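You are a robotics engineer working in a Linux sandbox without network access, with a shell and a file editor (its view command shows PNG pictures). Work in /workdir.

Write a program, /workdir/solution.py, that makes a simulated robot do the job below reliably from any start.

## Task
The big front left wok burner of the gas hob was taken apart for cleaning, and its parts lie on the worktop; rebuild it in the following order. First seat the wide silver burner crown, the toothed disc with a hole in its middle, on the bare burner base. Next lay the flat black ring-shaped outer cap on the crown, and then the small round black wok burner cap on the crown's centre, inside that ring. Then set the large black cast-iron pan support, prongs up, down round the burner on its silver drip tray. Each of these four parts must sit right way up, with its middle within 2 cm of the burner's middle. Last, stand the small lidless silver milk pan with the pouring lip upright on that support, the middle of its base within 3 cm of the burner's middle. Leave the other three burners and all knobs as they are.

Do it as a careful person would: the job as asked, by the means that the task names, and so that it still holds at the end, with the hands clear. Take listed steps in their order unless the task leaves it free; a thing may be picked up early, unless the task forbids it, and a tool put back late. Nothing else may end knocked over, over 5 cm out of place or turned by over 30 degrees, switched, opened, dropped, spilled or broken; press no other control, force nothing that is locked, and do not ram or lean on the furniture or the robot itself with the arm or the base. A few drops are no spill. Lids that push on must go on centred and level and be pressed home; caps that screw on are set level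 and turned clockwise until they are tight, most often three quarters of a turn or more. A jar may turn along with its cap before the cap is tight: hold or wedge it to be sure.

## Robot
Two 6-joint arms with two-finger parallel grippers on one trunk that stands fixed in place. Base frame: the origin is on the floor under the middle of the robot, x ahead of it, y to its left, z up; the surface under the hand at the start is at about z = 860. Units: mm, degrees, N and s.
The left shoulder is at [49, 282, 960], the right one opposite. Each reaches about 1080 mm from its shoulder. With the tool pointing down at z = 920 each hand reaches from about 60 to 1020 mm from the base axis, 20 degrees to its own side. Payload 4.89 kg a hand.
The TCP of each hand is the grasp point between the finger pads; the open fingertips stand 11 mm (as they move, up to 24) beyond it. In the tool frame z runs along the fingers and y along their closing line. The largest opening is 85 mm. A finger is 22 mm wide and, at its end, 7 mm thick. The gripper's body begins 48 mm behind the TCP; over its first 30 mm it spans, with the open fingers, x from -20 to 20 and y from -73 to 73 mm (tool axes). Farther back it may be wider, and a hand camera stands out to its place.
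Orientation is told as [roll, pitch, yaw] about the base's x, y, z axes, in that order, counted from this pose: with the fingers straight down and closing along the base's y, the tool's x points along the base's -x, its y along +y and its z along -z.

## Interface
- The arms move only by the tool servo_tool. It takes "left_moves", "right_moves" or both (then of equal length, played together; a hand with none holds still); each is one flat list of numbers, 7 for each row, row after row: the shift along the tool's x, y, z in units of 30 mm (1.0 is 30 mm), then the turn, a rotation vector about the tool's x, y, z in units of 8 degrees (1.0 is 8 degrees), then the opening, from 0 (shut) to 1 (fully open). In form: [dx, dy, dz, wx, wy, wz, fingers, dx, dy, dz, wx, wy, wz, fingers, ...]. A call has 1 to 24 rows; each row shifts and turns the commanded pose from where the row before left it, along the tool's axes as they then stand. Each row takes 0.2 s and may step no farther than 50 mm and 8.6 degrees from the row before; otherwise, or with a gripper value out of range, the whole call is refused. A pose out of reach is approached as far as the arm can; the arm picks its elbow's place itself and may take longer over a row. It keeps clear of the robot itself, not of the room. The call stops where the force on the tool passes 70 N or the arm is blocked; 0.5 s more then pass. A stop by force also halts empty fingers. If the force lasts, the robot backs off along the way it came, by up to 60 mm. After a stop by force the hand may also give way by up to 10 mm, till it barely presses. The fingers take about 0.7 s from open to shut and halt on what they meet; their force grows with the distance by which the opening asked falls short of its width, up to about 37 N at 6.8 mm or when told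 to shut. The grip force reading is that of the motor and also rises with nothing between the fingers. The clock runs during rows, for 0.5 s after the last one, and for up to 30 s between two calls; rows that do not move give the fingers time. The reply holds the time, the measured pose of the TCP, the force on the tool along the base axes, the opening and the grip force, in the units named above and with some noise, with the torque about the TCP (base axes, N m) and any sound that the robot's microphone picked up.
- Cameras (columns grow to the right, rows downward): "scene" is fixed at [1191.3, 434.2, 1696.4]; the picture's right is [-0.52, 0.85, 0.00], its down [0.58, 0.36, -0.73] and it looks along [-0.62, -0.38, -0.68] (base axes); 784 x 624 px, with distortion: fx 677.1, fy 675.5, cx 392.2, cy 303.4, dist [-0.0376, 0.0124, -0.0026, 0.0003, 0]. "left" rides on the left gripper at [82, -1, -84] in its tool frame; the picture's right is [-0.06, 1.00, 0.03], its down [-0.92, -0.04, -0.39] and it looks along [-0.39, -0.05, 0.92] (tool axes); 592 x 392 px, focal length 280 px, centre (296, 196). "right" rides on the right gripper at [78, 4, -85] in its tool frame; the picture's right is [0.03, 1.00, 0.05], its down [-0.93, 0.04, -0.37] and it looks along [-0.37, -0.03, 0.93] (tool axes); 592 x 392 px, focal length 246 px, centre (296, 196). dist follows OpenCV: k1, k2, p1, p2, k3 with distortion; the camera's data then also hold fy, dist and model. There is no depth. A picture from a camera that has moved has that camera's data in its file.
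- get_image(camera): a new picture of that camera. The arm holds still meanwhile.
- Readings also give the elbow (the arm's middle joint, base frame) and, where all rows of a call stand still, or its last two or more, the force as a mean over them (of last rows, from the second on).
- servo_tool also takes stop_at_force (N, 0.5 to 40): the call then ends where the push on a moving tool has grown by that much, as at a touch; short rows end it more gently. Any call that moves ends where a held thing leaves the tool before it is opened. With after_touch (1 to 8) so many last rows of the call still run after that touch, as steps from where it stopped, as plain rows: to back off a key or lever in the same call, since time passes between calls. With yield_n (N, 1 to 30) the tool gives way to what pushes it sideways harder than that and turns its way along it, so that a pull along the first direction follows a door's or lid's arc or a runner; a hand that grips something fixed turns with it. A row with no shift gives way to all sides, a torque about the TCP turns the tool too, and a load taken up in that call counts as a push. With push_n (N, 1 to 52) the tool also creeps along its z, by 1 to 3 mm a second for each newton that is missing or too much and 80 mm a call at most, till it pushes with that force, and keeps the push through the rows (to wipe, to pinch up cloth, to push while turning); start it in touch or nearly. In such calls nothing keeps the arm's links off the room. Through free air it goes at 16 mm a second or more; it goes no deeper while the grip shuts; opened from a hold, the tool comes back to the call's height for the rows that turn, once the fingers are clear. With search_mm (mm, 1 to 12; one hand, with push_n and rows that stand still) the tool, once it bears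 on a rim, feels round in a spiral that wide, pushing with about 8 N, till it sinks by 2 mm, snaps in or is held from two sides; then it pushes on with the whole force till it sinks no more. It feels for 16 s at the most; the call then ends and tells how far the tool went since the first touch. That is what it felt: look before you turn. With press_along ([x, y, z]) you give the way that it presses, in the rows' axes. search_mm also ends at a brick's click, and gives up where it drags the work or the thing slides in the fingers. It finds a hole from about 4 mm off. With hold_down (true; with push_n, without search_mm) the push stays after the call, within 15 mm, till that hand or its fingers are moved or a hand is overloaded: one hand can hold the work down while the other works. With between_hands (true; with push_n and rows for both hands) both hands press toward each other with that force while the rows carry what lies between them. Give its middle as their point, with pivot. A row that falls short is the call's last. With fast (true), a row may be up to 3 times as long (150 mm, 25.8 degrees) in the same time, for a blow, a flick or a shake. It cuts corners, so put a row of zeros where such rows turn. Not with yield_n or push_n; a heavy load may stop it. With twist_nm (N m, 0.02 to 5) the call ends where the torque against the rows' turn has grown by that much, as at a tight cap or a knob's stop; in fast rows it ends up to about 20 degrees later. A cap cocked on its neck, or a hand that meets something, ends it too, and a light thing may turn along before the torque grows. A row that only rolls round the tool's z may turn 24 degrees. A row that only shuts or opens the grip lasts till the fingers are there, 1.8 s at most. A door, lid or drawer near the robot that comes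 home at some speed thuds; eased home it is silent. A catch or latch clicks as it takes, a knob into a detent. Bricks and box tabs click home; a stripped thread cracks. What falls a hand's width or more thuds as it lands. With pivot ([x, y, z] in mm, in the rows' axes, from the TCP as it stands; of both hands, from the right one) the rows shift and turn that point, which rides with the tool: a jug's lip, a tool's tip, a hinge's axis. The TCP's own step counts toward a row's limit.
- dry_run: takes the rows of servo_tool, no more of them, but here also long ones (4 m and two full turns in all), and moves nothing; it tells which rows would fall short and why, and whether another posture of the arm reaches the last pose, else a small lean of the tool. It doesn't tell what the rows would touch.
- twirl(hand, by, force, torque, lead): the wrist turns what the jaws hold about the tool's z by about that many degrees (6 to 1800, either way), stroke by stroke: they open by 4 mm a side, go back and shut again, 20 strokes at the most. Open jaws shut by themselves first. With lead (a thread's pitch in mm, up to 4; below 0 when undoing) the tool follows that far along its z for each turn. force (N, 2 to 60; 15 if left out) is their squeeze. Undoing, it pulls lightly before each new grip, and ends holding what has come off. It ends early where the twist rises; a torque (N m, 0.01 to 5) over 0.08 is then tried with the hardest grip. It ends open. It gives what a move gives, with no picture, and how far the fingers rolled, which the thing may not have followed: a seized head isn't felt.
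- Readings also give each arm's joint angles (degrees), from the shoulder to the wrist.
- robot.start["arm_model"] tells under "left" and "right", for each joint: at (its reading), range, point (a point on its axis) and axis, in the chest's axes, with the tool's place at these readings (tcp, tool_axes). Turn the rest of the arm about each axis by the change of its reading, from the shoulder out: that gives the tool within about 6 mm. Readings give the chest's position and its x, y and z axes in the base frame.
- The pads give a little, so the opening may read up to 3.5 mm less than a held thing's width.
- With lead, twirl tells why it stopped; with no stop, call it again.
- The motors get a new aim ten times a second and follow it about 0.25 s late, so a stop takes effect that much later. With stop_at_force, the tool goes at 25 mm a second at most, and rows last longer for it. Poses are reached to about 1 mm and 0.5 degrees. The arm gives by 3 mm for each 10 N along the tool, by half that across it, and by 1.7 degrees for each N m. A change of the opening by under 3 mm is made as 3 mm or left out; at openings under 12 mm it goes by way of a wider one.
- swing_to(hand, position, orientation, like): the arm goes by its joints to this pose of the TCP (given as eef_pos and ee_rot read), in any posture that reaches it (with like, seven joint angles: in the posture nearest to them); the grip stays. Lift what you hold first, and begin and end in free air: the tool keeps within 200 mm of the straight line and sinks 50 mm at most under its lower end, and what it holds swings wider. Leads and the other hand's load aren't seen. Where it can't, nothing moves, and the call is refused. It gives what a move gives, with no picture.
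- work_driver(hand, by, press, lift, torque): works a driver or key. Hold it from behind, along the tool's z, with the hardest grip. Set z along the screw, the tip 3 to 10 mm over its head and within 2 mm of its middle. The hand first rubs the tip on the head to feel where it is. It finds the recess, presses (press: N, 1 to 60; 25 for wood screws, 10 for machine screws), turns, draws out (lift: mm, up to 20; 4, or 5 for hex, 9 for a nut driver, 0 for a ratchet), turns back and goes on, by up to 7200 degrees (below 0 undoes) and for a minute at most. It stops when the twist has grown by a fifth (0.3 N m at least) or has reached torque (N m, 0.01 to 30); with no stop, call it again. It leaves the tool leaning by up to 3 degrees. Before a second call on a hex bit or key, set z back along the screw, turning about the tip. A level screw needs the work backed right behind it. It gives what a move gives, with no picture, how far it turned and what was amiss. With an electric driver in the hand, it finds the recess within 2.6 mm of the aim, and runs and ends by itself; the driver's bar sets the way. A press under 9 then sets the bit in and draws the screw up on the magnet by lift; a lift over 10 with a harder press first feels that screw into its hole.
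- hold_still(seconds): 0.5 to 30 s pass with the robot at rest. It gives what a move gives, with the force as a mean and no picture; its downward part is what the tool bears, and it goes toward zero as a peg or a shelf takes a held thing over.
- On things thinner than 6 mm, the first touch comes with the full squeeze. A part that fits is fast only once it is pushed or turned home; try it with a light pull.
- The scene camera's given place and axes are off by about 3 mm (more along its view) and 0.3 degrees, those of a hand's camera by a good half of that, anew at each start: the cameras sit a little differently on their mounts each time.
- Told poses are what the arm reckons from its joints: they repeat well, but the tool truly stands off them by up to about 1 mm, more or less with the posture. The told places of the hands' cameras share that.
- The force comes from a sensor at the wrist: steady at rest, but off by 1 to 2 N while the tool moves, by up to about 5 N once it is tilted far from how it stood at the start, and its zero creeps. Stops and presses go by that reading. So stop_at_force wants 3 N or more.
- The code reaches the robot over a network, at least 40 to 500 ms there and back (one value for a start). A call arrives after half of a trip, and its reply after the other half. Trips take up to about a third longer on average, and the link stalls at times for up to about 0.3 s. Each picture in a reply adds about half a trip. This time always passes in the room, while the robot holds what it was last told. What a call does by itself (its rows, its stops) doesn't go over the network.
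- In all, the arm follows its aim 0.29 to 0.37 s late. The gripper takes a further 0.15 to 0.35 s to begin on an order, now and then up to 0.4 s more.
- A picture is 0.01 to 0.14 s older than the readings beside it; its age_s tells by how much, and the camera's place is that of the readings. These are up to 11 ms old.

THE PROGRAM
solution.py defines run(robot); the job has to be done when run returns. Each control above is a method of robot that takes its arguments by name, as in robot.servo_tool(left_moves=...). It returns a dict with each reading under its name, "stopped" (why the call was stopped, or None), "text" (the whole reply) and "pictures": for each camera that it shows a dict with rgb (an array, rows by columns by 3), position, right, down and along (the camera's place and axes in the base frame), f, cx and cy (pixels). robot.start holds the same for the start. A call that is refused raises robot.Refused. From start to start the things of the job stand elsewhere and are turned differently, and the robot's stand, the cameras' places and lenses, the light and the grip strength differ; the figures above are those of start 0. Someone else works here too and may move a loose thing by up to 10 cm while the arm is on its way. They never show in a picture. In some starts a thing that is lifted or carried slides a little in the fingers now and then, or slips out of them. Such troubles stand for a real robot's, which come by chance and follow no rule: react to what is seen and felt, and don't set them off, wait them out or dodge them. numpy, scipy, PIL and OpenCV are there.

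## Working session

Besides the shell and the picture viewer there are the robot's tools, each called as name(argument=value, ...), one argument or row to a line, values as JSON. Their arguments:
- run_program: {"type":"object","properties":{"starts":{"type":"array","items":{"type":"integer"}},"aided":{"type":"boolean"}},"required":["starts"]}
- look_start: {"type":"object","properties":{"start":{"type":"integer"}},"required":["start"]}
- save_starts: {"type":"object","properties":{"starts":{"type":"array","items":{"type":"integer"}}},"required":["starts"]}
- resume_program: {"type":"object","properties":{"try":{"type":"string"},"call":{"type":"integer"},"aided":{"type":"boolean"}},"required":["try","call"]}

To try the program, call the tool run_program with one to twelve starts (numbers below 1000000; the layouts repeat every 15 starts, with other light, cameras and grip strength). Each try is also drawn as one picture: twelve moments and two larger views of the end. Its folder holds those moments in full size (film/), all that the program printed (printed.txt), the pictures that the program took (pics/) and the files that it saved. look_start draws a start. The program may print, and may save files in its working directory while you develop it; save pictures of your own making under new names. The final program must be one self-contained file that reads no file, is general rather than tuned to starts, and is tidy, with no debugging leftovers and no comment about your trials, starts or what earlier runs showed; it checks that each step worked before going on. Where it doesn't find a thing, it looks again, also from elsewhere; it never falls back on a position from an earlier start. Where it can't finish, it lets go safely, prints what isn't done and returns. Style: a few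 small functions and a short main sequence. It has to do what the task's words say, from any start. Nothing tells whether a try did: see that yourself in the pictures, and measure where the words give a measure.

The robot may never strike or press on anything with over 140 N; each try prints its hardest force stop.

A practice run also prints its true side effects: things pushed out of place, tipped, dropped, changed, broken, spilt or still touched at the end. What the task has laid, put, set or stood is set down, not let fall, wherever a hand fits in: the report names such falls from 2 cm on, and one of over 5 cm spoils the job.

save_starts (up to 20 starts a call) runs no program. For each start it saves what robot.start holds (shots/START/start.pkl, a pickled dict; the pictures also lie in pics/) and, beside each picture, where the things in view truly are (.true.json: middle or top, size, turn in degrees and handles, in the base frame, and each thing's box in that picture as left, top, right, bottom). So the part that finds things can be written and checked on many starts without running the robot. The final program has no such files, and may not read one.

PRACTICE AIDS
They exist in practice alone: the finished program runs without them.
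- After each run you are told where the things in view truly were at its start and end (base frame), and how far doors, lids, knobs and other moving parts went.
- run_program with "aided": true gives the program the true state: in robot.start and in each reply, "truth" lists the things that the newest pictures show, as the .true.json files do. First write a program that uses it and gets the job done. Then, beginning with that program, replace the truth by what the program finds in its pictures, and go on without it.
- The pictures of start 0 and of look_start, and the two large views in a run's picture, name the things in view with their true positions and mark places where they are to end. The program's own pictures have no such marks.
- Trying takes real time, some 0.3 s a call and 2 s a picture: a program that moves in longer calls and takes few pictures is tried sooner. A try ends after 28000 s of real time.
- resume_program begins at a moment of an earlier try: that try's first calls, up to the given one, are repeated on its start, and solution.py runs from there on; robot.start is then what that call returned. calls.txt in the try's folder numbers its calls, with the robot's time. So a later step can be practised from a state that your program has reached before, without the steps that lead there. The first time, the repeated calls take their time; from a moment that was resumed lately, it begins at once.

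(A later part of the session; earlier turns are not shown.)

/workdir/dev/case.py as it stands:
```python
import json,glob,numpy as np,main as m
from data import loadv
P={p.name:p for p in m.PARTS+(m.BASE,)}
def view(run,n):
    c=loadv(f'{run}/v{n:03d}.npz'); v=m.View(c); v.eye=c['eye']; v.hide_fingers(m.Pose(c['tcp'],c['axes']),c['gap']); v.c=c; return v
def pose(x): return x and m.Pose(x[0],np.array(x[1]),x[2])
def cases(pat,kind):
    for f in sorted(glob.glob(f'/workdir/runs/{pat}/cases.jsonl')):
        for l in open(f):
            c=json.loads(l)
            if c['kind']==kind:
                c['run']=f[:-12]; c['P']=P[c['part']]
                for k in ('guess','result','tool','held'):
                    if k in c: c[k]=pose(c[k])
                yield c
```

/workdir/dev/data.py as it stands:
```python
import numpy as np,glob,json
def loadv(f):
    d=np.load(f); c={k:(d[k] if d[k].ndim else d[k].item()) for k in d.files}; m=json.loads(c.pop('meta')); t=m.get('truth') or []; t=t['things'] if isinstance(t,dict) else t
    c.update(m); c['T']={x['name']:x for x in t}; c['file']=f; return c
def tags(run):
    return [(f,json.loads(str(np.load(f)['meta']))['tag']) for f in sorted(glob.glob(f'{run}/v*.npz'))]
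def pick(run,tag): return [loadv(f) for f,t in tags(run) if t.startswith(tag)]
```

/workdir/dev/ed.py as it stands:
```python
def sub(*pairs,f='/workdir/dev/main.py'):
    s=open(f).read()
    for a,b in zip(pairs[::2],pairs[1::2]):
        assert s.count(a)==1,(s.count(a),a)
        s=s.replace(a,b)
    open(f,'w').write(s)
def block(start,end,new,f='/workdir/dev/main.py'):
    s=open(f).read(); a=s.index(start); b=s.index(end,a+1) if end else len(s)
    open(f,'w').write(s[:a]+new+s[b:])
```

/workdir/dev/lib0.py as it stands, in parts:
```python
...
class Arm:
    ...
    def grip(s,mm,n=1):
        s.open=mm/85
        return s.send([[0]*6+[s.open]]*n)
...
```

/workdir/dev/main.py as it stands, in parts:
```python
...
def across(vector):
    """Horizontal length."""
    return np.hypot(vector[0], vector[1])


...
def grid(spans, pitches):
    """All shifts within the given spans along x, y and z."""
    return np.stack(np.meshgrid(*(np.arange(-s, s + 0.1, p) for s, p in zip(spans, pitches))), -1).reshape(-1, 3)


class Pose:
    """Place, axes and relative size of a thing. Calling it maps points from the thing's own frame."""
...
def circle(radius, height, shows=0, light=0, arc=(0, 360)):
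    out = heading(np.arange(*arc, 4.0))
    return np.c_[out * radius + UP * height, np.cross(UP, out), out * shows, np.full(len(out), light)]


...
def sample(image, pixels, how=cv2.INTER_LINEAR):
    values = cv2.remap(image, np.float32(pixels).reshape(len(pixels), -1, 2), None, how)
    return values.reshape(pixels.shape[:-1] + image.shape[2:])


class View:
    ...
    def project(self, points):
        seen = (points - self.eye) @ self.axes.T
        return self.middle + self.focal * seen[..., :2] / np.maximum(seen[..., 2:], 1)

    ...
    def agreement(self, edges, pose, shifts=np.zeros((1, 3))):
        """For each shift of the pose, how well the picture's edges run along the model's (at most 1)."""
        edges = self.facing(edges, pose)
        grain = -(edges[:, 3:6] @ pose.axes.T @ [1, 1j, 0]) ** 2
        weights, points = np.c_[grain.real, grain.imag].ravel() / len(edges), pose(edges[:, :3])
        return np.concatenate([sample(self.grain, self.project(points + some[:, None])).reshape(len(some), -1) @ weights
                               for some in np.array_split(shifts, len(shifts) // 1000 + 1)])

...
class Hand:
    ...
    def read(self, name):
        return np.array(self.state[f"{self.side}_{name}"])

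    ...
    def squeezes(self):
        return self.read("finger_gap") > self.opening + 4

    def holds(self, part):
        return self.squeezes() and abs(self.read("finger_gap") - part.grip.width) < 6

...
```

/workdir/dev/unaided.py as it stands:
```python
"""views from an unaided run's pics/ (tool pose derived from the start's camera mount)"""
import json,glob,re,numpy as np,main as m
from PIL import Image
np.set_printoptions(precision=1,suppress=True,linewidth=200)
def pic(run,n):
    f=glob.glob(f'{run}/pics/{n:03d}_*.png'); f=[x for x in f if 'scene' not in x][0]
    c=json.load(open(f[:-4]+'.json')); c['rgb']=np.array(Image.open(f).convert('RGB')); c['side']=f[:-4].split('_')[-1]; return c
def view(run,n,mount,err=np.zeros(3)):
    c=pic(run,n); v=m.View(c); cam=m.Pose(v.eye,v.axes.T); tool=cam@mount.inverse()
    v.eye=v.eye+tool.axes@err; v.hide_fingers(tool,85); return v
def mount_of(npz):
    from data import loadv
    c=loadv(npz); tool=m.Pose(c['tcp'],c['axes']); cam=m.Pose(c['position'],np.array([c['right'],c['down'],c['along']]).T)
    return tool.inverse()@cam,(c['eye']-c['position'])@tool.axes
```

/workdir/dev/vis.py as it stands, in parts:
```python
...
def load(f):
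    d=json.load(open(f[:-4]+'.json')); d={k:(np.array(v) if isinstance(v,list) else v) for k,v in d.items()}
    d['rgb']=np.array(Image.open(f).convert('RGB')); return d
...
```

```bash
cd /workdir/dev && sed -n '/SEATED ring/,/SEATED centre cap \[ *-\?0/p' ../runs/031_start72/log.txt | grep -v "slow end\|SHORT\|sighted" | cut -c1-185 | head -75
```

```text
  206 SEATED ring cap [-0.6 -0.1  0.3] tilt 0.4
  217  measure v31 centre cap [ 551.7 -152.4  855.3] tilt 0.7 yaw 0 size 1.002 sh 0.96 | TRUE [ 553.  -152.   856.5] tilt 0 yaw 62.0
  217  plan centre cap ('left', 'sides -135 -100 lean 10 twist 90') goal [935.3 165.  946.9]
  228    pre v33 [0.6 0.  0.9] 0.97
  237    held v34 [ 552.1 -152.5  856.8] tilt 0.3 yaw -135 size 1.002 slid [ 0.5 -0.2 -1.1] [-0.1 -0.1  0. ] sh 0.95 0.85 0.95 0.84 | TRUE [ 552.  -153.   856.5] tilt 0 yaw 62.0
  237    take True gap 60.1 N 93.6 off [ 1.1 -0.3  0.5]
  247      stop row 12 (left hand): the held thing left the tool; the commanded  [934.2 166.5 991.8] F [ 0.  -0.2 -0.4] gap 48.1
  253  measure v35 centre cap None sh 0.99 | TRUE [918.   35.  914.5] tilt 0 yaw 147.0
  286  measure v44 centre cap [918.3  35.  914.3] tilt 0.6 yaw 0 size 1.004 sh 0.94 | TRUE [918.   35.  914.5] tilt 0 yaw 147.0
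  290  measure v46 ring cap [934.6 164.7 944.4] tilt 0.4 yaw 170 size 0.997 sh 0.82 | TRUE [935.  165.  943.9] tilt 0 yaw -156.0
  290 SEATED ring cap [-0.5 -0.1  0.5] tilt 0.4
  290  plan centre cap ('left', 'sides -105 -100 lean 15 twist 90') goal [935.1 164.8 946.9]
  298    pre v48 [-0.4  0.1  0.6] 0.95
  308      stop row 1 (left hand): the held thing left the tool; the commanded p [916.3  36.  943.4] F [ 0.  -0.3  0.7] gap 57.1
  308    held v49 [921.4  41.  919.2] tilt 2.2 yaw -105 size 1.004 slid [-0.9  5.9  2.3] [ 2.8  0.  -0.7] sh 0.56 0.61 0.65 0.65 | TRUE [925.   39.  916.5] tilt 7 yaw 139.0
  308    take True gap 57.1 N 0.2 off [-0.   0.5  6.9]
  313    held v50 [923.7 168.6 956.7] tilt 10.7 yaw -100 size 1.004 slid [16.2 -3.6  7.5] [ 1.9  9.5 -0.1] sh 0.38 0.45 0.40 0.46 | TRUE [925.   40.  914.5] tilt 0 yaw 139.0
  326  measure v51 centre cap None sh 0.99 | TRUE [925.   40.  914.5] tilt 0 yaw 139.0
  359  measure v60 centre cap [924.5  40.3 915.2] tilt 0.5 yaw 0 size 0.999 sh 0.89 | TRUE [925.   40.  914.5] tilt 0 yaw 139.0
  359  plan centre cap ('left', 'sides -105 -130 lean 20 twist 90') goal [ 551.7 -152.4  855.3]
  366    pre v62 [-0.4 -0.   0.2] 0.89
  375    take False gap 48.7 N 4.2 off [-0.3  2.4  6.3]
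  381  measure v63 centre cap [952.6  27.4 915. ] tilt 0.6 yaw -105 size 0.999 sh 0.96 | TRUE [953.   27.  914.5] tilt 0 yaw 134.0
  385  measure v65 ring cap [934.4 165.  944.2] tilt 0.5 yaw 170 size 0.997 sh 0.80 | TRUE [935.  165.  943.9] tilt 0 yaw -156.0
  385 SEATED ring cap [-0.7  0.   0.3] tilt 0.5
  385  plan centre cap ('left', 'sides 75 80 lean 25 twist -90') goal [935.1 165.  946.9]
  390    pre v67 [-0.5 -0.   0.3] 0.96
  399    held v68 [952.1  27.7 915.3] tilt 0.9 yaw 75 size 0.999 slid [0.  0.3 0. ] [-0.9 -0.2  0.4] sh 0.91 0.88 0.91 0.84 | TRUE [953.   27.  914.5] tilt 0 yaw 134.0
  399    take True gap 59.6 N 93.4 off [-0.5 -0.   0.4]
  405    held v69 [934.8 165.  970. ] tilt 1.5 yaw 80 size 0.999 slid [ 0.7 -0.5  0.2] [ 0.2 -0.9 -0.1] sh 0.82 0.86 0.83 0.77 | TRUE [937.  165.  969.5] tilt 0 yaw 139.0
  410      stop row 10 (left hand): the force on the tool changed by as much as  [933.  166.4 974.3] F [ 0.9 -0.4 -0.2] gap 59.6
  412    held v70 [935.  165.5 962.1] tilt 1.1 yaw 80 size 0.999 slid [ 0.2 -0.2 -0.9] [ 0.4 -0.8 -0.2] sh 0.89 0.86 0.66 0.78 | TRUE [937.  166.  960.5] tilt 1 yaw 139.0
  417      stop row 10 (left hand): the force on the tool changed by as much as  [933.5 165.  974.6] F [0.7 0.  0. ] gap 59.6
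  418    held v71 [935.7 164.5 962.7] tilt 0.2 yaw 80 size 0.999 slid [-0.7  0.3  0.2] [-0.  -0.3  0. ] sh 0.73 0.70 0.67 0.70 | TRUE [938.  165.  961.5] tilt 2 yaw 139.0
  424      stop row 10 (left hand): the force on the tool changed by as much as  [934.2 165.2 974.5] F [ 0.9  0.  -0.1] gap 59.6
  425    held v72 [936.  164.5 962.2] tilt 0.2 yaw 80 size 0.999 slid [ 0.3 -0.1 -0.3] [ 0.1  0.1 -0. ] sh 0.64 0.67 0.62 0.61 | TRUE [938.  164.  961.5] tilt 2 yaw 139.0
  431      stop row 8 (left hand): the force on the tool changed by as much as w [932.4 167.  974.6] F [ 1.1 -0.4 -0.3] gap 59.6
  432    held v73 [934.4 166.5 962.6] tilt 0.3 yaw 80 size 0.999 slid [-0.  -0.2  0.2] [-0. -0.  0.] sh 0.88 0.77 0.85 0.84 | TRUE [937.  167.  961.5] tilt 2 yaw 139.0
  438      stop row 9 (left hand): the force on the tool changed by as much as w [932.2 164.9 975. ] F [ 1.  -0.1  0.4] gap 59.6
  439    held v74 [934.3 164.2 963. ] tilt 0.4 yaw 80 size 0.999 slid [-0.2  0.   0.1] [-0.  -0.1  0. ] sh 0.63 0.65 0.72 0.81 | TRUE [936.  164.  961.5] tilt 2 yaw 139.0
  444      stop row 9 (left hand): the force on the tool changed by as much as w [933.6 167.  974.7] F [ 1.2 -0.4 -0.3] gap 59.6
  446    held v75 [935.6 166.3 962.6] tilt 0.2 yaw 80 size 0.999 slid [ 0.1  0.3 -0.3] [-0.  0.  0.] sh 0.78 0.84 0.82 0.75 | TRUE [938.  166.  961.5] tilt 2 yaw 139.0
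  451      stop row 10 (left hand): the force on the tool changed by as much as  [932.5 165.5 974.6] F [ 1.  -0.2  0. ] gap 59.6
  453    held v76 [934.3 165.4 963.3] tilt 1.3 yaw 80 size 0.999 slid [ 0.   0.6 -0.5] [-0.9  0.6  0.4] sh 0.72 0.65 0.58 0.69 | TRUE [936.  165.  961.5] tilt 2 yaw 139.0
  458      stop row 9 (left hand): the force on the tool changed by as much as w [933.4 164.8 973.9] F [ 0.9 -0.2 -0.1] gap 59.6
  460    held v77 [934.9 164.5 962.9] tilt 0.6 yaw 80 size 0.999 slid [ 0.3  0.1 -0.8] [-0.   0.5 -0. ] sh 0.83 0.81 0.70 0.53 | TRUE [938.  164.  960.5] tilt 2 yaw 139.0
  465      stop row 10 (left hand): the force on the tool changed by as much as  [933.7 164.8 973.9] F [ 1.  -0.4  0.3] gap 59.6
  472  measure v78 centre cap [937.4 163.6 950.1] tilt 5.7 yaw 80 size 0.999 sh 0.76 | TRUE [937.  164.  949.5] tilt 6 yaw 140.0
  472  measure v78 ring cap [933.3 165.7 944.1] tilt 0.5 yaw 170 size 0.997 sh 0.68 | TRUE [934.  166.  943.9] tilt 0 yaw -156.0
  472 NOT SEATED centre cap [ 3.4 -2.1  3.2] tilt 5.7
  472  plan centre cap ('left', 'sides -100 -100 lean 10 twist 90') goal [934.  165.7 946.9]
  477    pre v80 [-0.3  0.5  0.5] 0.83
  486    held v81 [935.7 165.  950.9] tilt 6.5 yaw -100 size 0.999 slid [ 1.1 -0.  -0.4] [ 0.2 -0.7 -0. ] sh 0.82 0.79 0.83 0.83 | TRUE [937.  165.  949.5] tilt 6 yaw 140.0
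  486    take True gap 59.6 N 93.1 off [-0.5  1.2  0.7]
  490    held v82 [934.4 165.6 971. ] tilt 0.6 yaw -100 size 0.999 slid [-1.3 -0.3  0.4] [-0.3  0.1  0. ] sh 0.82 0.85 0.86 0.85 | TRUE [935.  166.  969.5] tilt 0 yaw 141.0
  497      stop row 12 (left hand): the force on the tool changed by as much as  [932.8 165.9 970.4] F [ 0.7 -0.1 -0.5] gap 59.6
  504  measure v83 centre cap [934. 166. 947.] tilt 1.3 yaw -100 size 0.999 sh 0.79 | TRUE [935.  166.  946.5] tilt 0 yaw 141.0
  504  measure v83 ring cap [933.6 165.7 944.2] tilt 0.4 yaw 170 size 0.997 sh 0.80 | TRUE [934.  165.  943.9] tilt 0 yaw -156.0
  504 SEATED centre cap [-0.3  0.3  0.1] tilt 1.3
```

```bash
cd /workdir/dev && grep -h "take True" ../runs/0[123]*/log.txt | awk '{print $7}' | sort -n | head -5 | tr '\n' ' '; cat > t17.py <<'E'
from case import *
import collections
np.set_printoptions(precision=2,suppress=True,linewidth=200)
D=collections.defaultdict(list)
def light(v,part,pose):
    px=v.project(pose(part.face[:,:3])); g=m.sample(v.grey,px)[m.sample(v.clear,px)>.99]
    return np.median(g)/np.percentile(v.grey[v.clear>0],35)
seen=set()
for c in cases('0[0123]*','measure'):
    P=c['P']; r=c['result']; key=(c['run'],c['views'][0])
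    if key in seen: continue
    seen.add(key)
    if not r or r.point[0]<800 or r.tilt>8 or P not in (m.RING,m.CAP): continue
    vs=[view(c['run'],k) for k in c['views']]; T=vs[1].c['T']
    b=T.get('wok burner base'); 
    if not b or m.across(r.point-b['top'])>5: continue
    t=T.get('wok burner cap'); has=bool(t and m.across(r.point-t['centre'])<6)
    p=r if P is m.CAP else r+m.UP*0.5
    hole=[v.agreement(m.circle(18.6,0),m.Pose([*r.point[:2],b['top'][2]+24]),m.grid((2,2,0),(.5,.5,1))).max() for v in vs]
    D[has].append((min(light(v,m.CAP,p) for v in vs),np.mean(hole)))
for k,v in D.items(): v=np.array(v); print(k,len(v),np.sort(v[:,0])[[0,1,2,3,len(v)//2,-4,-3,-2,-1]],np.sort(v[:,1])[[0,1,2,len(v)//2,-3,-2,-1]])
E
python t17.py
```

```text
0.2 21.6 21.6 21.9 22.2 False 58 [2.75 2.89 2.96 2.99 3.46 3.94 3.94 4.09 4.15] [0.55 0.56 0.56 0.66 0.74 0.75 0.75]
True 68 [1.16 1.17 1.28 1.3  1.45 1.64 1.64 1.64 1.66] [0.   0.   0.   0.01 0.25 0.25 0.26]
```

```bash
cd /workdir/dev && python - <<'E'
from ed import *
sub('''        return self.squeezes() and abs(self.read("finger_gap") - part.grip.width) < 6''',
'''        return self.squeezes() and self.read("finger_force") > 8 and abs(self.read("finger_gap") - part.grip.width) < 6''')
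E
awk 'length>120{print FILENAME": "FNR}' main.py; cp main.py main_v8.py; cp main.py ../solution.py; cd .. && python -c "import solution"
```

```text
(no output)
```

run_program(
  starts=[95,96,97,98,102,103],
)

```text
start 95: the program ran to its end; ended at 300 s after 162 calls; force stops 0; side effects: none; picture: runs/032_start95/film.png
truly, at the start (base frame, mm): wok burner crown middle [541.0, 110.0, 882.0], turned -30.0 degrees; wok burner base top [877.0, 96.0, 937.0], turned -93.0 degrees; ring-shaped outer burner cap middle [565.0, -89.0, 869.0], turned 75.0 degrees; wok burner head top [541.0, 110.0, 887.0], turned -30.0 degrees; wok burner cap middle [592.0, -283.0, 872.0], turned -67.0 degrees; large pan support middle [537.0, 311.0, 895.0], turned 2.0 degrees; wok burner drip tray top [877.0, 96.0, 925.0], turned -93.0 degrees; milk pan middle [457.0, -500.0, 917.0], turned -111.0 degrees; wok burner top [537.0, 311.0, 923.0], turned 3.0 degrees; battery middle [789.0, 301.0, 898.0], turned -143.0 degrees; battery middle [825.0, 379.0, 898.0], turned -119.0 degrees; battery drawer middle [792.0, 113.0, 884.0], slid to 0.0 (shut 0.0, open 82.0); small burner knob middle [770.0, -244.0, 946.0], turned to 0.0 degrees (shut 0.0, open 180.0); back right burner knob middle [773.0, -183.0, 946.0], turned to 0.0 degrees (shut 0.0, open 180.0); small burner knob top middle [770.0, -244.0, 933.0], slid to -0.0 (shut 0.0, open 3.0); back right burner knob top middle [773.0, -183.0, 933.0], slid to -0.0 (shut 0.0, open 3.0)
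truly, at the end (base frame, mm): wok burner crown middle [878.0, 96.0, 952.0], turned 58.0 degrees; ring-shaped outer burner cap middle [878.0, 96.0, 957.0], turned 50.0 degrees; wok burner head top [878.0, 96.0, 957.0], turned 58.0 degrees; large pan support middle [878.0, 97.0, 953.0], turned -34.0 degrees; milk pan middle [861.0, 25.0, 1030.0], turned -100.0 degrees; wok burner top [878.0, 97.0, 981.0], turned -33.0 degrees; sponge middle [495.0, 621.0, 884.0]; measuring jug middle [455.0, -801.0, 940.0], turned -127.0 degrees
truly, parts that move: battery drawer slides from 0 (shut) to 82 (open) mm: 0 at the start, 0 to 0 on the way, 0 at the end; small burner knob turns from 0 (shut) to 180 (open) degrees: 0 at the start, 0 to 0 on the way, 0 at the end; back right burner knob turns from 0 (shut) to 180 (open) degrees: 0 at the start, 0 to 0 on the way, 0 at the end; small burner knob top slides from 0 (shut) to 3 (open) mm: -0 at the start, -0 to -0 on the way, -0 at the end; back right burner knob top slides from 0 (shut) to 3 (open) mm: -0 at the start, -0 to -0 on the way, -0 at the end; back left burner knob turns from 0 (shut) to 180 (open) degrees: 0 at the start, 0 to 0 on the way, 0 at the end; back left burner knob top slides from 0 (shut) to 3 (open) mm: -0 at the start, -0 to -0 on the way, -0 at the end; wok burner knob turns from 0 (shut) to 180 (open) degrees: 0 at the start, 0 to 0 on the way, 0 at the end

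start 96: the program ran to its end; ended at 312 s after 162 calls; force stops 0; side effects: none; picture: runs/032_start96/film.png
truly, at the start (base frame, mm): wok burner crown middle [511.0, 187.0, 878.0], turned -76.0 degrees; wok burner base top [882.0, 271.0, 934.0], turned -85.0 degrees; ring-shaped outer burner cap middle [518.0, -19.0, 866.0], turned 172.0 degrees; wok burner head top [511.0, 187.0, 883.0], turned -76.0 degrees; wok burner cap middle [500.0, -150.0, 868.0], turned -53.0 degrees; large pan support middle [492.0, 485.0, 891.0], turned 90.0 degrees; wok burner drip tray top [882.0, 271.0, 922.0], turned -85.0 degrees; milk pan middle [658.0, -273.0, 913.0], turned -83.0 degrees; wok burner top [492.0, 485.0, 919.0], turned 91.0 degrees; small burner knob middle [821.0, -80.0, 943.0], turned to 0.0 degrees (shut 0.0, open 180.0); back right burner knob middle [816.0, -20.0, 943.0], turned to 0.0 degrees (shut 0.0, open 180.0); small burner knob top middle [821.0, -80.0, 930.0], slid to -0.0 (shut 0.0, open 3.0); back right burner knob top middle [816.0, -20.0, 930.0], slid to -0.0 (shut 0.0, open 3.0); battery middle [745.0, 520.0, 894.0], turned -106.0 degrees; back left burner knob middle [811.0, 41.0, 943.0], turned to 0.0 degrees (shut 0.0, open 180.0); back left burner knob top middle [811.0, 41.0, 930.0], slid to -0.0 (shut 0.0, open 3.0)
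truly, at the end (base frame, mm): wok burner crown middle [882.0, 270.0, 948.0], turned -65.0 degrees; ring-shaped outer burner cap middle [882.0, 270.0, 953.0], turned -167.0 degrees; wok burner head top [882.0, 270.0, 953.0], turned -65.0 degrees; large pan support middle [883.0, 271.0, 949.0], turned 115.0 degrees; milk pan middle [843.0, 208.0, 1026.0], turned -119.0 degrees; wok burner top [883.0, 271.0, 977.0], turned 116.0 degrees; measuring jug middle [590.0, -764.0, 936.0], turned -27.0 degrees
truly, parts that move: small burner knob turns from 0 (shut) to 180 (open) degrees: 0 at the start, 0 to 0 on the way, 0 at the end; back right burner knob turns from 0 (shut) to 180 (open) degrees: 0 at the start, 0 to 0 on the way, 0 at the end; small burner knob top slides from 0 (shut) to 3 (open) mm: -0 at the start, -0 to -0 on the way, -0 at the end; back right burner knob top slides from 0 (shut) to 3 (open) mm: -0 at the start, -0 to -0 on the way, -0 at the end; back left burner knob turns from 0 (shut) to 180 (open) degrees: 0 at the start, 0 to 0 on the way, 0 at the end; back left burner knob top slides from 0 (shut) to 3 (open) mm: -0 at the start, -0 to -0 on the way, -0 at the end; battery drawer slides from 0 (shut) to 82 (open) mm: 0 at the start, 0 to 0 on the way, 0 at the end; wok burner knob turns from 0 (shut) to 180 (open) degrees: 0 at the start, 0 to 0 on the way, 0 at the end

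start 97: the program ran to its end; ended at 1208 s after 672 calls; force stops 0; side effects: milk pan tipped; cap wok was dropped, not set down; support wok was dropped, not set down; picture: runs/032_start97/film.png
truly, at the start (base frame, mm): wok burner crown middle [480.0, 138.0, 870.0], turned 126.0 degrees; wok burner base top [867.0, 243.0, 926.0], turned -85.0 degrees; ring-shaped outer burner cap middle [495.0, -23.0, 858.0], turned -68.0 degrees; wok burner head top [480.0, 138.0, 875.0], turned 126.0 degrees; wok burner cap middle [553.0, -149.0, 860.0], turned 149.0 degrees; large pan support middle [560.0, 404.0, 884.0], turned 164.0 degrees; wok burner drip tray top [867.0, 243.0, 914.0], turned -85.0 degrees; milk pan middle [654.0, -437.0, 905.0], turned -70.0 degrees; wok burner top [560.0, 404.0, 912.0], turned 165.0 degrees; battery middle [765.0, 428.0, 886.0], turned -128.0 degrees; battery middle [765.0, 517.0, 886.0], turned -102.0 degrees; battery drawer middle [780.0, 248.0, 872.0], slid to 0.0 (shut 0.0, open 82.0); back right burner knob middle [801.0, -47.0, 935.0], turned to 0.0 degrees (shut 0.0, open 180.0); small burner knob middle [806.0, -108.0, 935.0], turned to 0.0 degrees (shut 0.0, open 180.0); back left burner knob middle [796.0, 13.0, 935.0], turned to 0.0 degrees (shut 0.0, open 180.0); back right burner knob top middle [801.0, -47.0, 922.0], slid to -0.0 (shut 0.0, open 3.0)
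truly, at the end (base frame, mm): wok burner crown middle [867.0, 242.0, 940.0], turned 143.0 degrees; wok burner base top [867.0, 243.0, 926.0], turned -85.0 degrees; ring-shaped outer burner cap middle [866.0, 242.0, 945.0], turned -38.0 degrees; wok burner head top [867.0, 242.0, 945.0], turned 143.0 degrees; wok burner cap middle [867.0, 241.0, 950.0], turned -75.0 degrees; large pan support middle [867.0, 243.0, 941.0], turned 145.0 degrees; milk pan middle [663.0, -254.0, 906.0], turned -99.0 degrees; wok burner top [867.0, 243.0, 969.0], turned 146.0 degrees; sponge middle [497.0, 678.0, 872.0]; measuring jug middle [591.0, -749.0, 928.0], turned -119.0 degrees
truly, parts that move: battery drawer slides from 0 (shut) to 82 (open) mm: 0 at the start, 0 to 0 on the way, 0 at the end; back right burner knob turns from 0 (shut) to 180 (open) degrees: 0 at the start, 0 to 0 on the way, 0 at the end; small burner knob turns from 0 (shut) to 180 (open) degrees: 0 at the start, 0 to 0 on the way, 0 at the end; back left burner knob turns from 0 (shut) to 180 (open) degrees: 0 at the start, 0 to 0 on the way, 0 at the end; back right burner knob top slides from 0 (shut) to 3 (open) mm: -0 at the start, -0 to -0 on the way, -0 at the end; small burner knob top slides from 0 (shut) to 3 (open) mm: -0 at the start, -0 to -0 on the way, -0 at the end; back left burner knob top slides from 0 (shut) to 3 (open) mm: -0 at the start, -0 to -0 on the way, -0 at the end; wok burner knob turns from 0 (shut) to 180 (open) degrees: 0 at the start, 0 to 0 on the way, 0 at the end
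Stopped: the milk pan was not found. Not in place: milk pan

start 98: the program ran to its end; ended at 610 s after 283 calls; force stops 0; side effects: none; picture: runs/032_start98/film.png
truly, at the start (base frame, mm): wok burner crown middle [464.0, 201.0, 874.0], turned 84.0 degrees; wok burner base top [884.0, 131.0, 930.0], turned -91.0 degrees; ring-shaped outer burner cap middle [616.0, 9.0, 862.0], turned 44.0 degrees; wok burner head top [464.0, 201.0, 880.0], turned 84.0 degrees; wok burner cap middle [654.0, -257.0, 865.0], turned 120.0 degrees; large pan support middle [547.0, 402.0, 888.0], turned 81.0 degrees; wok burner drip tray top [884.0, 131.0, 918.0], turned -91.0 degrees; milk pan middle [578.0, -489.0, 909.0], turned -74.0 degrees; wok burner top [547.0, 402.0, 915.0], turned 82.0 degrees; small burner knob middle [789.0, -213.0, 939.0], turned to 0.0 degrees (shut 0.0, open 180.0); back right burner knob middle [790.0, -152.0, 939.0], turned to 0.0 degrees (shut 0.0, open 180.0); small burner knob top middle [789.0, -213.0, 926.0], slid to -0.0 (shut 0.0, open 3.0); back right burner knob top middle [790.0, -152.0, 926.0], slid to -0.0 (shut 0.0, open 3.0); back left burner knob middle [791.0, -91.0, 939.0], turned to 0.0 degrees (shut 0.0, open 180.0); back left burner knob top middle [791.0, -91.0, 926.0], slid to -0.0 (shut 0.0, open 3.0); wok burner knob middle [792.0, -30.0, 939.0], turned to 0.0 degrees (shut 0.0, open 180.0)
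truly, at the end (base frame, mm): wok burner crown middle [885.0, 130.0, 944.0], turned 147.0 degrees; ring-shaped outer burner cap middle [884.0, 129.0, 950.0], turned 4.0 degrees; wok burner head top [885.0, 130.0, 950.0], turned 147.0 degrees; large pan support middle [886.0, 132.0, 946.0], turned -31.0 degrees; milk pan middle [871.0, 59.0, 1023.0], turned -100.0 degrees; wok burner top [886.0, 132.0, 973.0], turned -30.0 degrees; sponge middle [533.0, 598.0, 876.0]; measuring jug middle [488.0, -806.0, 933.0], turned -91.0 degrees
truly, parts that move: small burner knob turns from 0 (shut) to 180 (open) degrees: 0 at the start, 0 to 0 on the way, -0 at the end; back right burner knob turns from 0 (shut) to 180 (open) degrees: 0 at the start, 0 to 0 on the way, 0 at the end; small burner knob top slides from 0 (shut) to 3 (open) mm: -0 at the start, -0 to -0 on the way, -0 at the end; back right burner knob top slides from 0 (shut) to 3 (open) mm: -0 at the start, -0 to -0 on the way, -0 at the end; back left burner knob turns from 0 (shut) to 180 (open) degrees: 0 at the start, 0 to 0 on the way, 0 at the end; back left burner knob top slides from 0 (shut) to 3 (open) mm: -0 at the start, -0 to -0 on the way, -0 at the end; wok burner knob turns from 0 (shut) to 180 (open) degrees: 0 at the start, 0 to 0 on the way, 0 at the end; battery drawer slides from 0 (shut) to 82 (open) mm: 0 at the start, 0 to 0 on the way, 0 at the end

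start 102: the program ran to its end; ended at 339 s after 162 calls; force stops 0; side effects: none; picture: runs/032_start102/film.png
truly, at the start (base frame, mm): wok burner crown middle [536.0, 142.0, 871.0], turned 0.0 degrees; wok burner base top [935.0, 166.0, 926.0], turned -93.0 degrees; ring-shaped outer burner cap middle [638.0, -19.0, 858.0], turned -87.0 degrees; wok burner head top [536.0, 142.0, 876.0], turned 0.0 degrees; wok burner cap middle [553.0, -152.0, 861.0], turned 62.0 degrees; large pan support middle [598.0, 350.0, 884.0], turned 161.0 degrees; wok burner drip tray top [935.0, 166.0, 914.0], turned -93.0 degrees; milk pan middle [552.0, -410.0, 906.0], turned -85.0 degrees; wok burner top [598.0, 350.0, 912.0], turned 162.0 degrees; back right burner knob middle [832.0, -114.0, 935.0], turned to 0.0 degrees (shut 0.0, open 180.0); small burner knob middle [829.0, -175.0, 935.0], turned to 0.0 degrees (shut 0.0, open 180.0); back right burner knob top middle [832.0, -114.0, 922.0], slid to -0.0 (shut 0.0, open 3.0); back left burner knob middle [835.0, -53.0, 935.0], turned to 0.0 degrees (shut 0.0, open 180.0); small burner knob top middle [829.0, -175.0, 922.0], slid to -0.0 (shut 0.0, open 3.0); battery middle [835.0, 466.0, 887.0], turned -36.0 degrees; back left burner knob top middle [835.0, -53.0, 922.0], slid to -0.0 (shut 0.0, open 3.0)
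truly, at the end (base frame, mm): wok burner base top [935.0, 166.0, 926.0], turned -93.0 degrees; ring-shaped outer burner cap middle [934.0, 166.0, 946.0], turned -148.0 degrees; wok burner head top [935.0, 167.0, 946.0], turned 40.0 degrees; large pan support middle [935.0, 166.0, 942.0], turned 45.0 degrees; milk pan middle [894.0, 103.0, 1019.0], turned -120.0 degrees; wok burner top [935.0, 166.0, 970.0], turned 46.0 degrees; measuring jug middle [505.0, -784.0, 929.0], turned -98.0 degrees
truly, parts that move: back right burner knob turns from 0 (shut) to 180 (open) degrees: 0 at the start, 0 to 0 on the way, 0 at the end; small burner knob turns from 0 (shut) to 180 (open) degrees: 0 at the start, 0 to 0 on the way, 0 at the end; back right burner knob top slides from 0 (shut) to 3 (open) mm: -0 at the start, -0 to -0 on the way, -0 at the end; back left burner knob turns from 0 (shut) to 180 (open) degrees: 0 at the start, 0 to 0 on the way, 0 at the end; small burner knob top slides from 0 (shut) to 3 (open) mm: -0 at the start, -0 to -0 on the way, -0 at the end; back left burner knob top slides from 0 (shut) to 3 (open) mm: -0 at the start, -0 to -0 on the way, -0 at the end; wok burner knob turns from 0 (shut) to 180 (open) degrees: 0 at the start, 0 to 0 on the way, 0 at the end; battery drawer slides from 0 (shut) to 82 (open) mm: 0 at the start, 0 to 0 on the way, 0 at the end

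start 103: the program ran to its end; ended at 301 s after 162 calls; force stops 0; side effects: none; picture: runs/032_start103/film.png
truly, at the start (base frame, mm): wok burner crown middle [629.0, 145.0, 864.0], turned 176.0 degrees; wok burner base top [909.0, 206.0, 920.0], turned -86.0 degrees; ring-shaped outer burner cap middle [650.0, -151.0, 852.0], turned -9.0 degrees; wok burner head top [629.0, 145.0, 870.0], turned 176.0 degrees; wok burner cap middle [500.0, -275.0, 854.0], turned -154.0 degrees; large pan support middle [582.0, 404.0, 878.0], turned 72.0 degrees; wok burner drip tray top [909.0, 206.0, 908.0], turned -86.0 degrees; milk pan middle [559.0, -506.0, 899.0], turned -86.0 degrees; wok burner top [582.0, 404.0, 905.0], turned 73.0 degrees; small burner knob middle [845.0, -145.0, 929.0], turned to 0.0 degrees (shut 0.0, open 180.0); back right burner knob middle [840.0, -84.0, 929.0], turned to 0.0 degrees (shut 0.0, open 180.0); small burner knob top middle [845.0, -145.0, 916.0], slid to -0.0 (shut 0.0, open 3.0); back right burner knob top middle [840.0, -84.0, 916.0], slid to -0.0 (shut 0.0, open 3.0); back left burner knob middle [836.0, -23.0, 929.0], turned to 0.0 degrees (shut 0.0, open 180.0); battery drawer middle [822.0, 212.0, 866.0], slid to 0.0 (shut 0.0, open 82.0); back left burner knob top middle [836.0, -23.0, 916.0], slid to -0.0 (shut 0.0, open 3.0)
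truly, at the end (base frame, mm): wok burner crown middle [910.0, 207.0, 934.0], turned -112.0 degrees; ring-shaped outer burner cap middle [909.0, 206.0, 940.0], turned -25.0 degrees; wok burner head top [910.0, 207.0, 940.0], turned -112.0 degrees; large pan support middle [909.0, 206.0, 936.0], turned 75.0 degrees; milk pan middle [869.0, 142.0, 1013.0], turned -120.0 degrees; wok burner top [909.0, 206.0, 963.0], turned 76.0 degrees; sponge middle [484.0, 649.0, 866.0]; measuring jug middle [609.0, -783.0, 922.0], turned -119.0 degrees
truly, parts that move: small burner knob turns from 0 (shut) to 180 (open) degrees: 0 at the start, 0 to 0 on the way, 0 at the end; back right burner knob turns from 0 (shut) to 180 (open) degrees: 0 at the start, 0 to 0 on the way, 0 at the end; small burner knob top slides from 0 (shut) to 3 (open) mm: -0 at the start, -0 to -0 on the way, -0 at the end; back right burner knob top slides from 0 (shut) to 3 (open) mm: -0 at the start, -0 to -0 on the way, -0 at the end; back left burner knob turns from 0 (shut) to 180 (open) degrees: 0 at the start, 0 to 0 on the way, 0 at the end; battery drawer slides from 0 (shut) to 82 (open) mm: 0 at the start, 0 to 0 on the way, 0 at the end; back left burner knob top slides from 0 (shut) to 3 (open) mm: -0 at the start, -0 to -0 on the way, -0 at the end; wok burner knob turns from 0 (shut) to 180 (open) degrees: 0 at the start, 0 to 0 on the way, 0 at the end
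```

View /workdir/runs/032_start97/film.png

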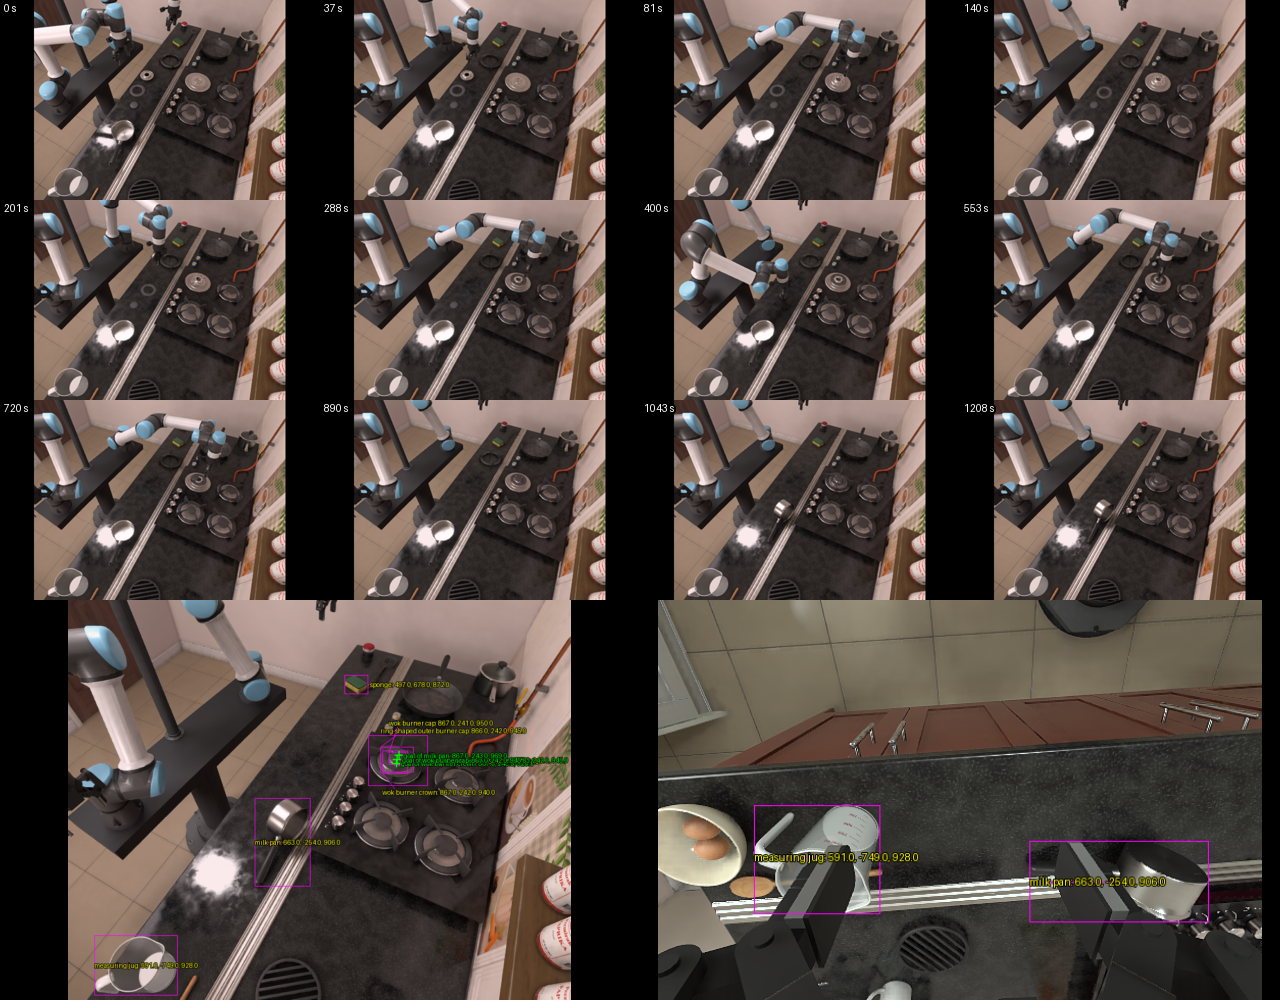

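```bash
cd /workdir/dev; python - <<'E'
from unaided import *
R='/workdir/runs/032_start97'
print(' '.join('%s%s(%d,%d,%d)'%(f.split('/')[-1][:3],f.split('_')[-1][0],*json.load(open(f))['position']) for f in sorted(glob.glob(R+'/pics/*.json'))[12:] if json.load(open(f))['position'][2]<1260))
E
ls /workdir/runs/032_start97/pics | wc -l
```

```text
028l(423,188,1093) 030l(422,78,1092) 034l(417,191,1041) 040l(417,190,966) 047l(790,273,1081) 057l(822,276,1091) 059l(816,199,1090) 063r(440,25,1092) 066r(439,-84,1094) 072l(451,50,1037) 083r(439,25,1094) 085r(439,-84,1094) 107r(494,38,1091) 109r(497,-73,1094) 113l(822,277,1090) 115l(817,201,1091) 119l(508,61,1034) 126l(506,61,961) 135r(496,37,1094) 137r(495,-73,1094) 156l(510,73,1093) 158l(510,-36,1093) 161l(821,278,1090) 163l(817,199,1091) 166l(503,84,1036) 173l(502,84,960) 179l(783,271,1075) 188l(826,271,1092) 190l(822,204,1091) 193r(497,-98,1093) 195r(497,-210,1094) 200l(496,-99,1033) 205l(495,-100,959) 214r(497,-100,1093) 216r(497,-210,1094) 236r(505,11,1094) 238r(504,-99,1094) 241l(827,273,1090) 244l(821,202,1091) 248r(500,-81,1033) 254r(499,-81,958) 274r(507,11,1094) 276r(506,-99,1094) 294l(503,171,1093) 296l(504,58,1092) 298l(827,272,1092) 300l(820,201,1090) 305r(498,78,1033) 310r(498,78,958) 330l(792,222,1073) 338l(827,270,1091) 340l(822,203,1091) 343l(850,319,1125) 349l(851,319,1049) 356l(828,271,1091) 358l(822,202,1091) 361l(836,309,1129) 366l(836,309,1053) 372l(492,-105,1072) 382r(496,-99,1093) 384r(496,-210,1094) 388l(828,273,1093) 390l(821,202,1092) 393l(489,-107,1034) 398l(488,-107,958) 405r(495,-103,1094) 407r(494,-213,1093) 411l(490,-108,1033) 416l(488,-108,958) 425l(827,270,1091) 427l(823,202,1092) 445l(804,260,1093) 447l(805,192,1093) 451l(802,304,1126) 456l(802,305,1051) 461l(492,-105,1072) 472r(496,-99,1093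) 474r(498,-210,1095) 477l(826,269,1091) 479l(820,202,1090) 482l(491,-105,1033) 487l(491,-104,959) 492l(791,221,1072) 501l(827,270,1091) 503l(822,203,1091) 505l(488,468,1151) 507l(489,329,1152) 510l(458,428,1072) 515l(459,428,997) 521l(488,466,1152) 523l(487,330,1154) 542l(475,494,1151) 544l(473,357,1151) 546l(829,270,1091) 548l(822,202,1091) 551l(444,456,1072) 557l(444,456,996) 563l(474,494,1152) 565l(474,356,1151) 568l(446,459,1072) 573l(446,459,996) 578l(779,300,1118) 587l(775,308,1205) 589l(765,174,1204) 592r(564,-308,1133) 594r(564,-436,1134) 597r(659,-456,1105) 602r(658,-457,1031) 609r(566,-308,1133) 611r(565,-436,1132) 645l(809,312,1190) 647l(791,185,1186) 649l(803,346,1193) 651l(793,218,1193) 653l(782,359,1201) 655l(772,231,1199) 658l(763,339,1206) 660l(751,213,1205) 662l(746,301,1207) 664l(737,174,1205) 666l(761,260,1207) 668l(744,138,1203) 670l(783,251,1201) 672l(755,130,1195) 674l(803,271,1194) 676l(784,147,1191) 711l(880,126,1094) 713l(848,10,1091)
434
```

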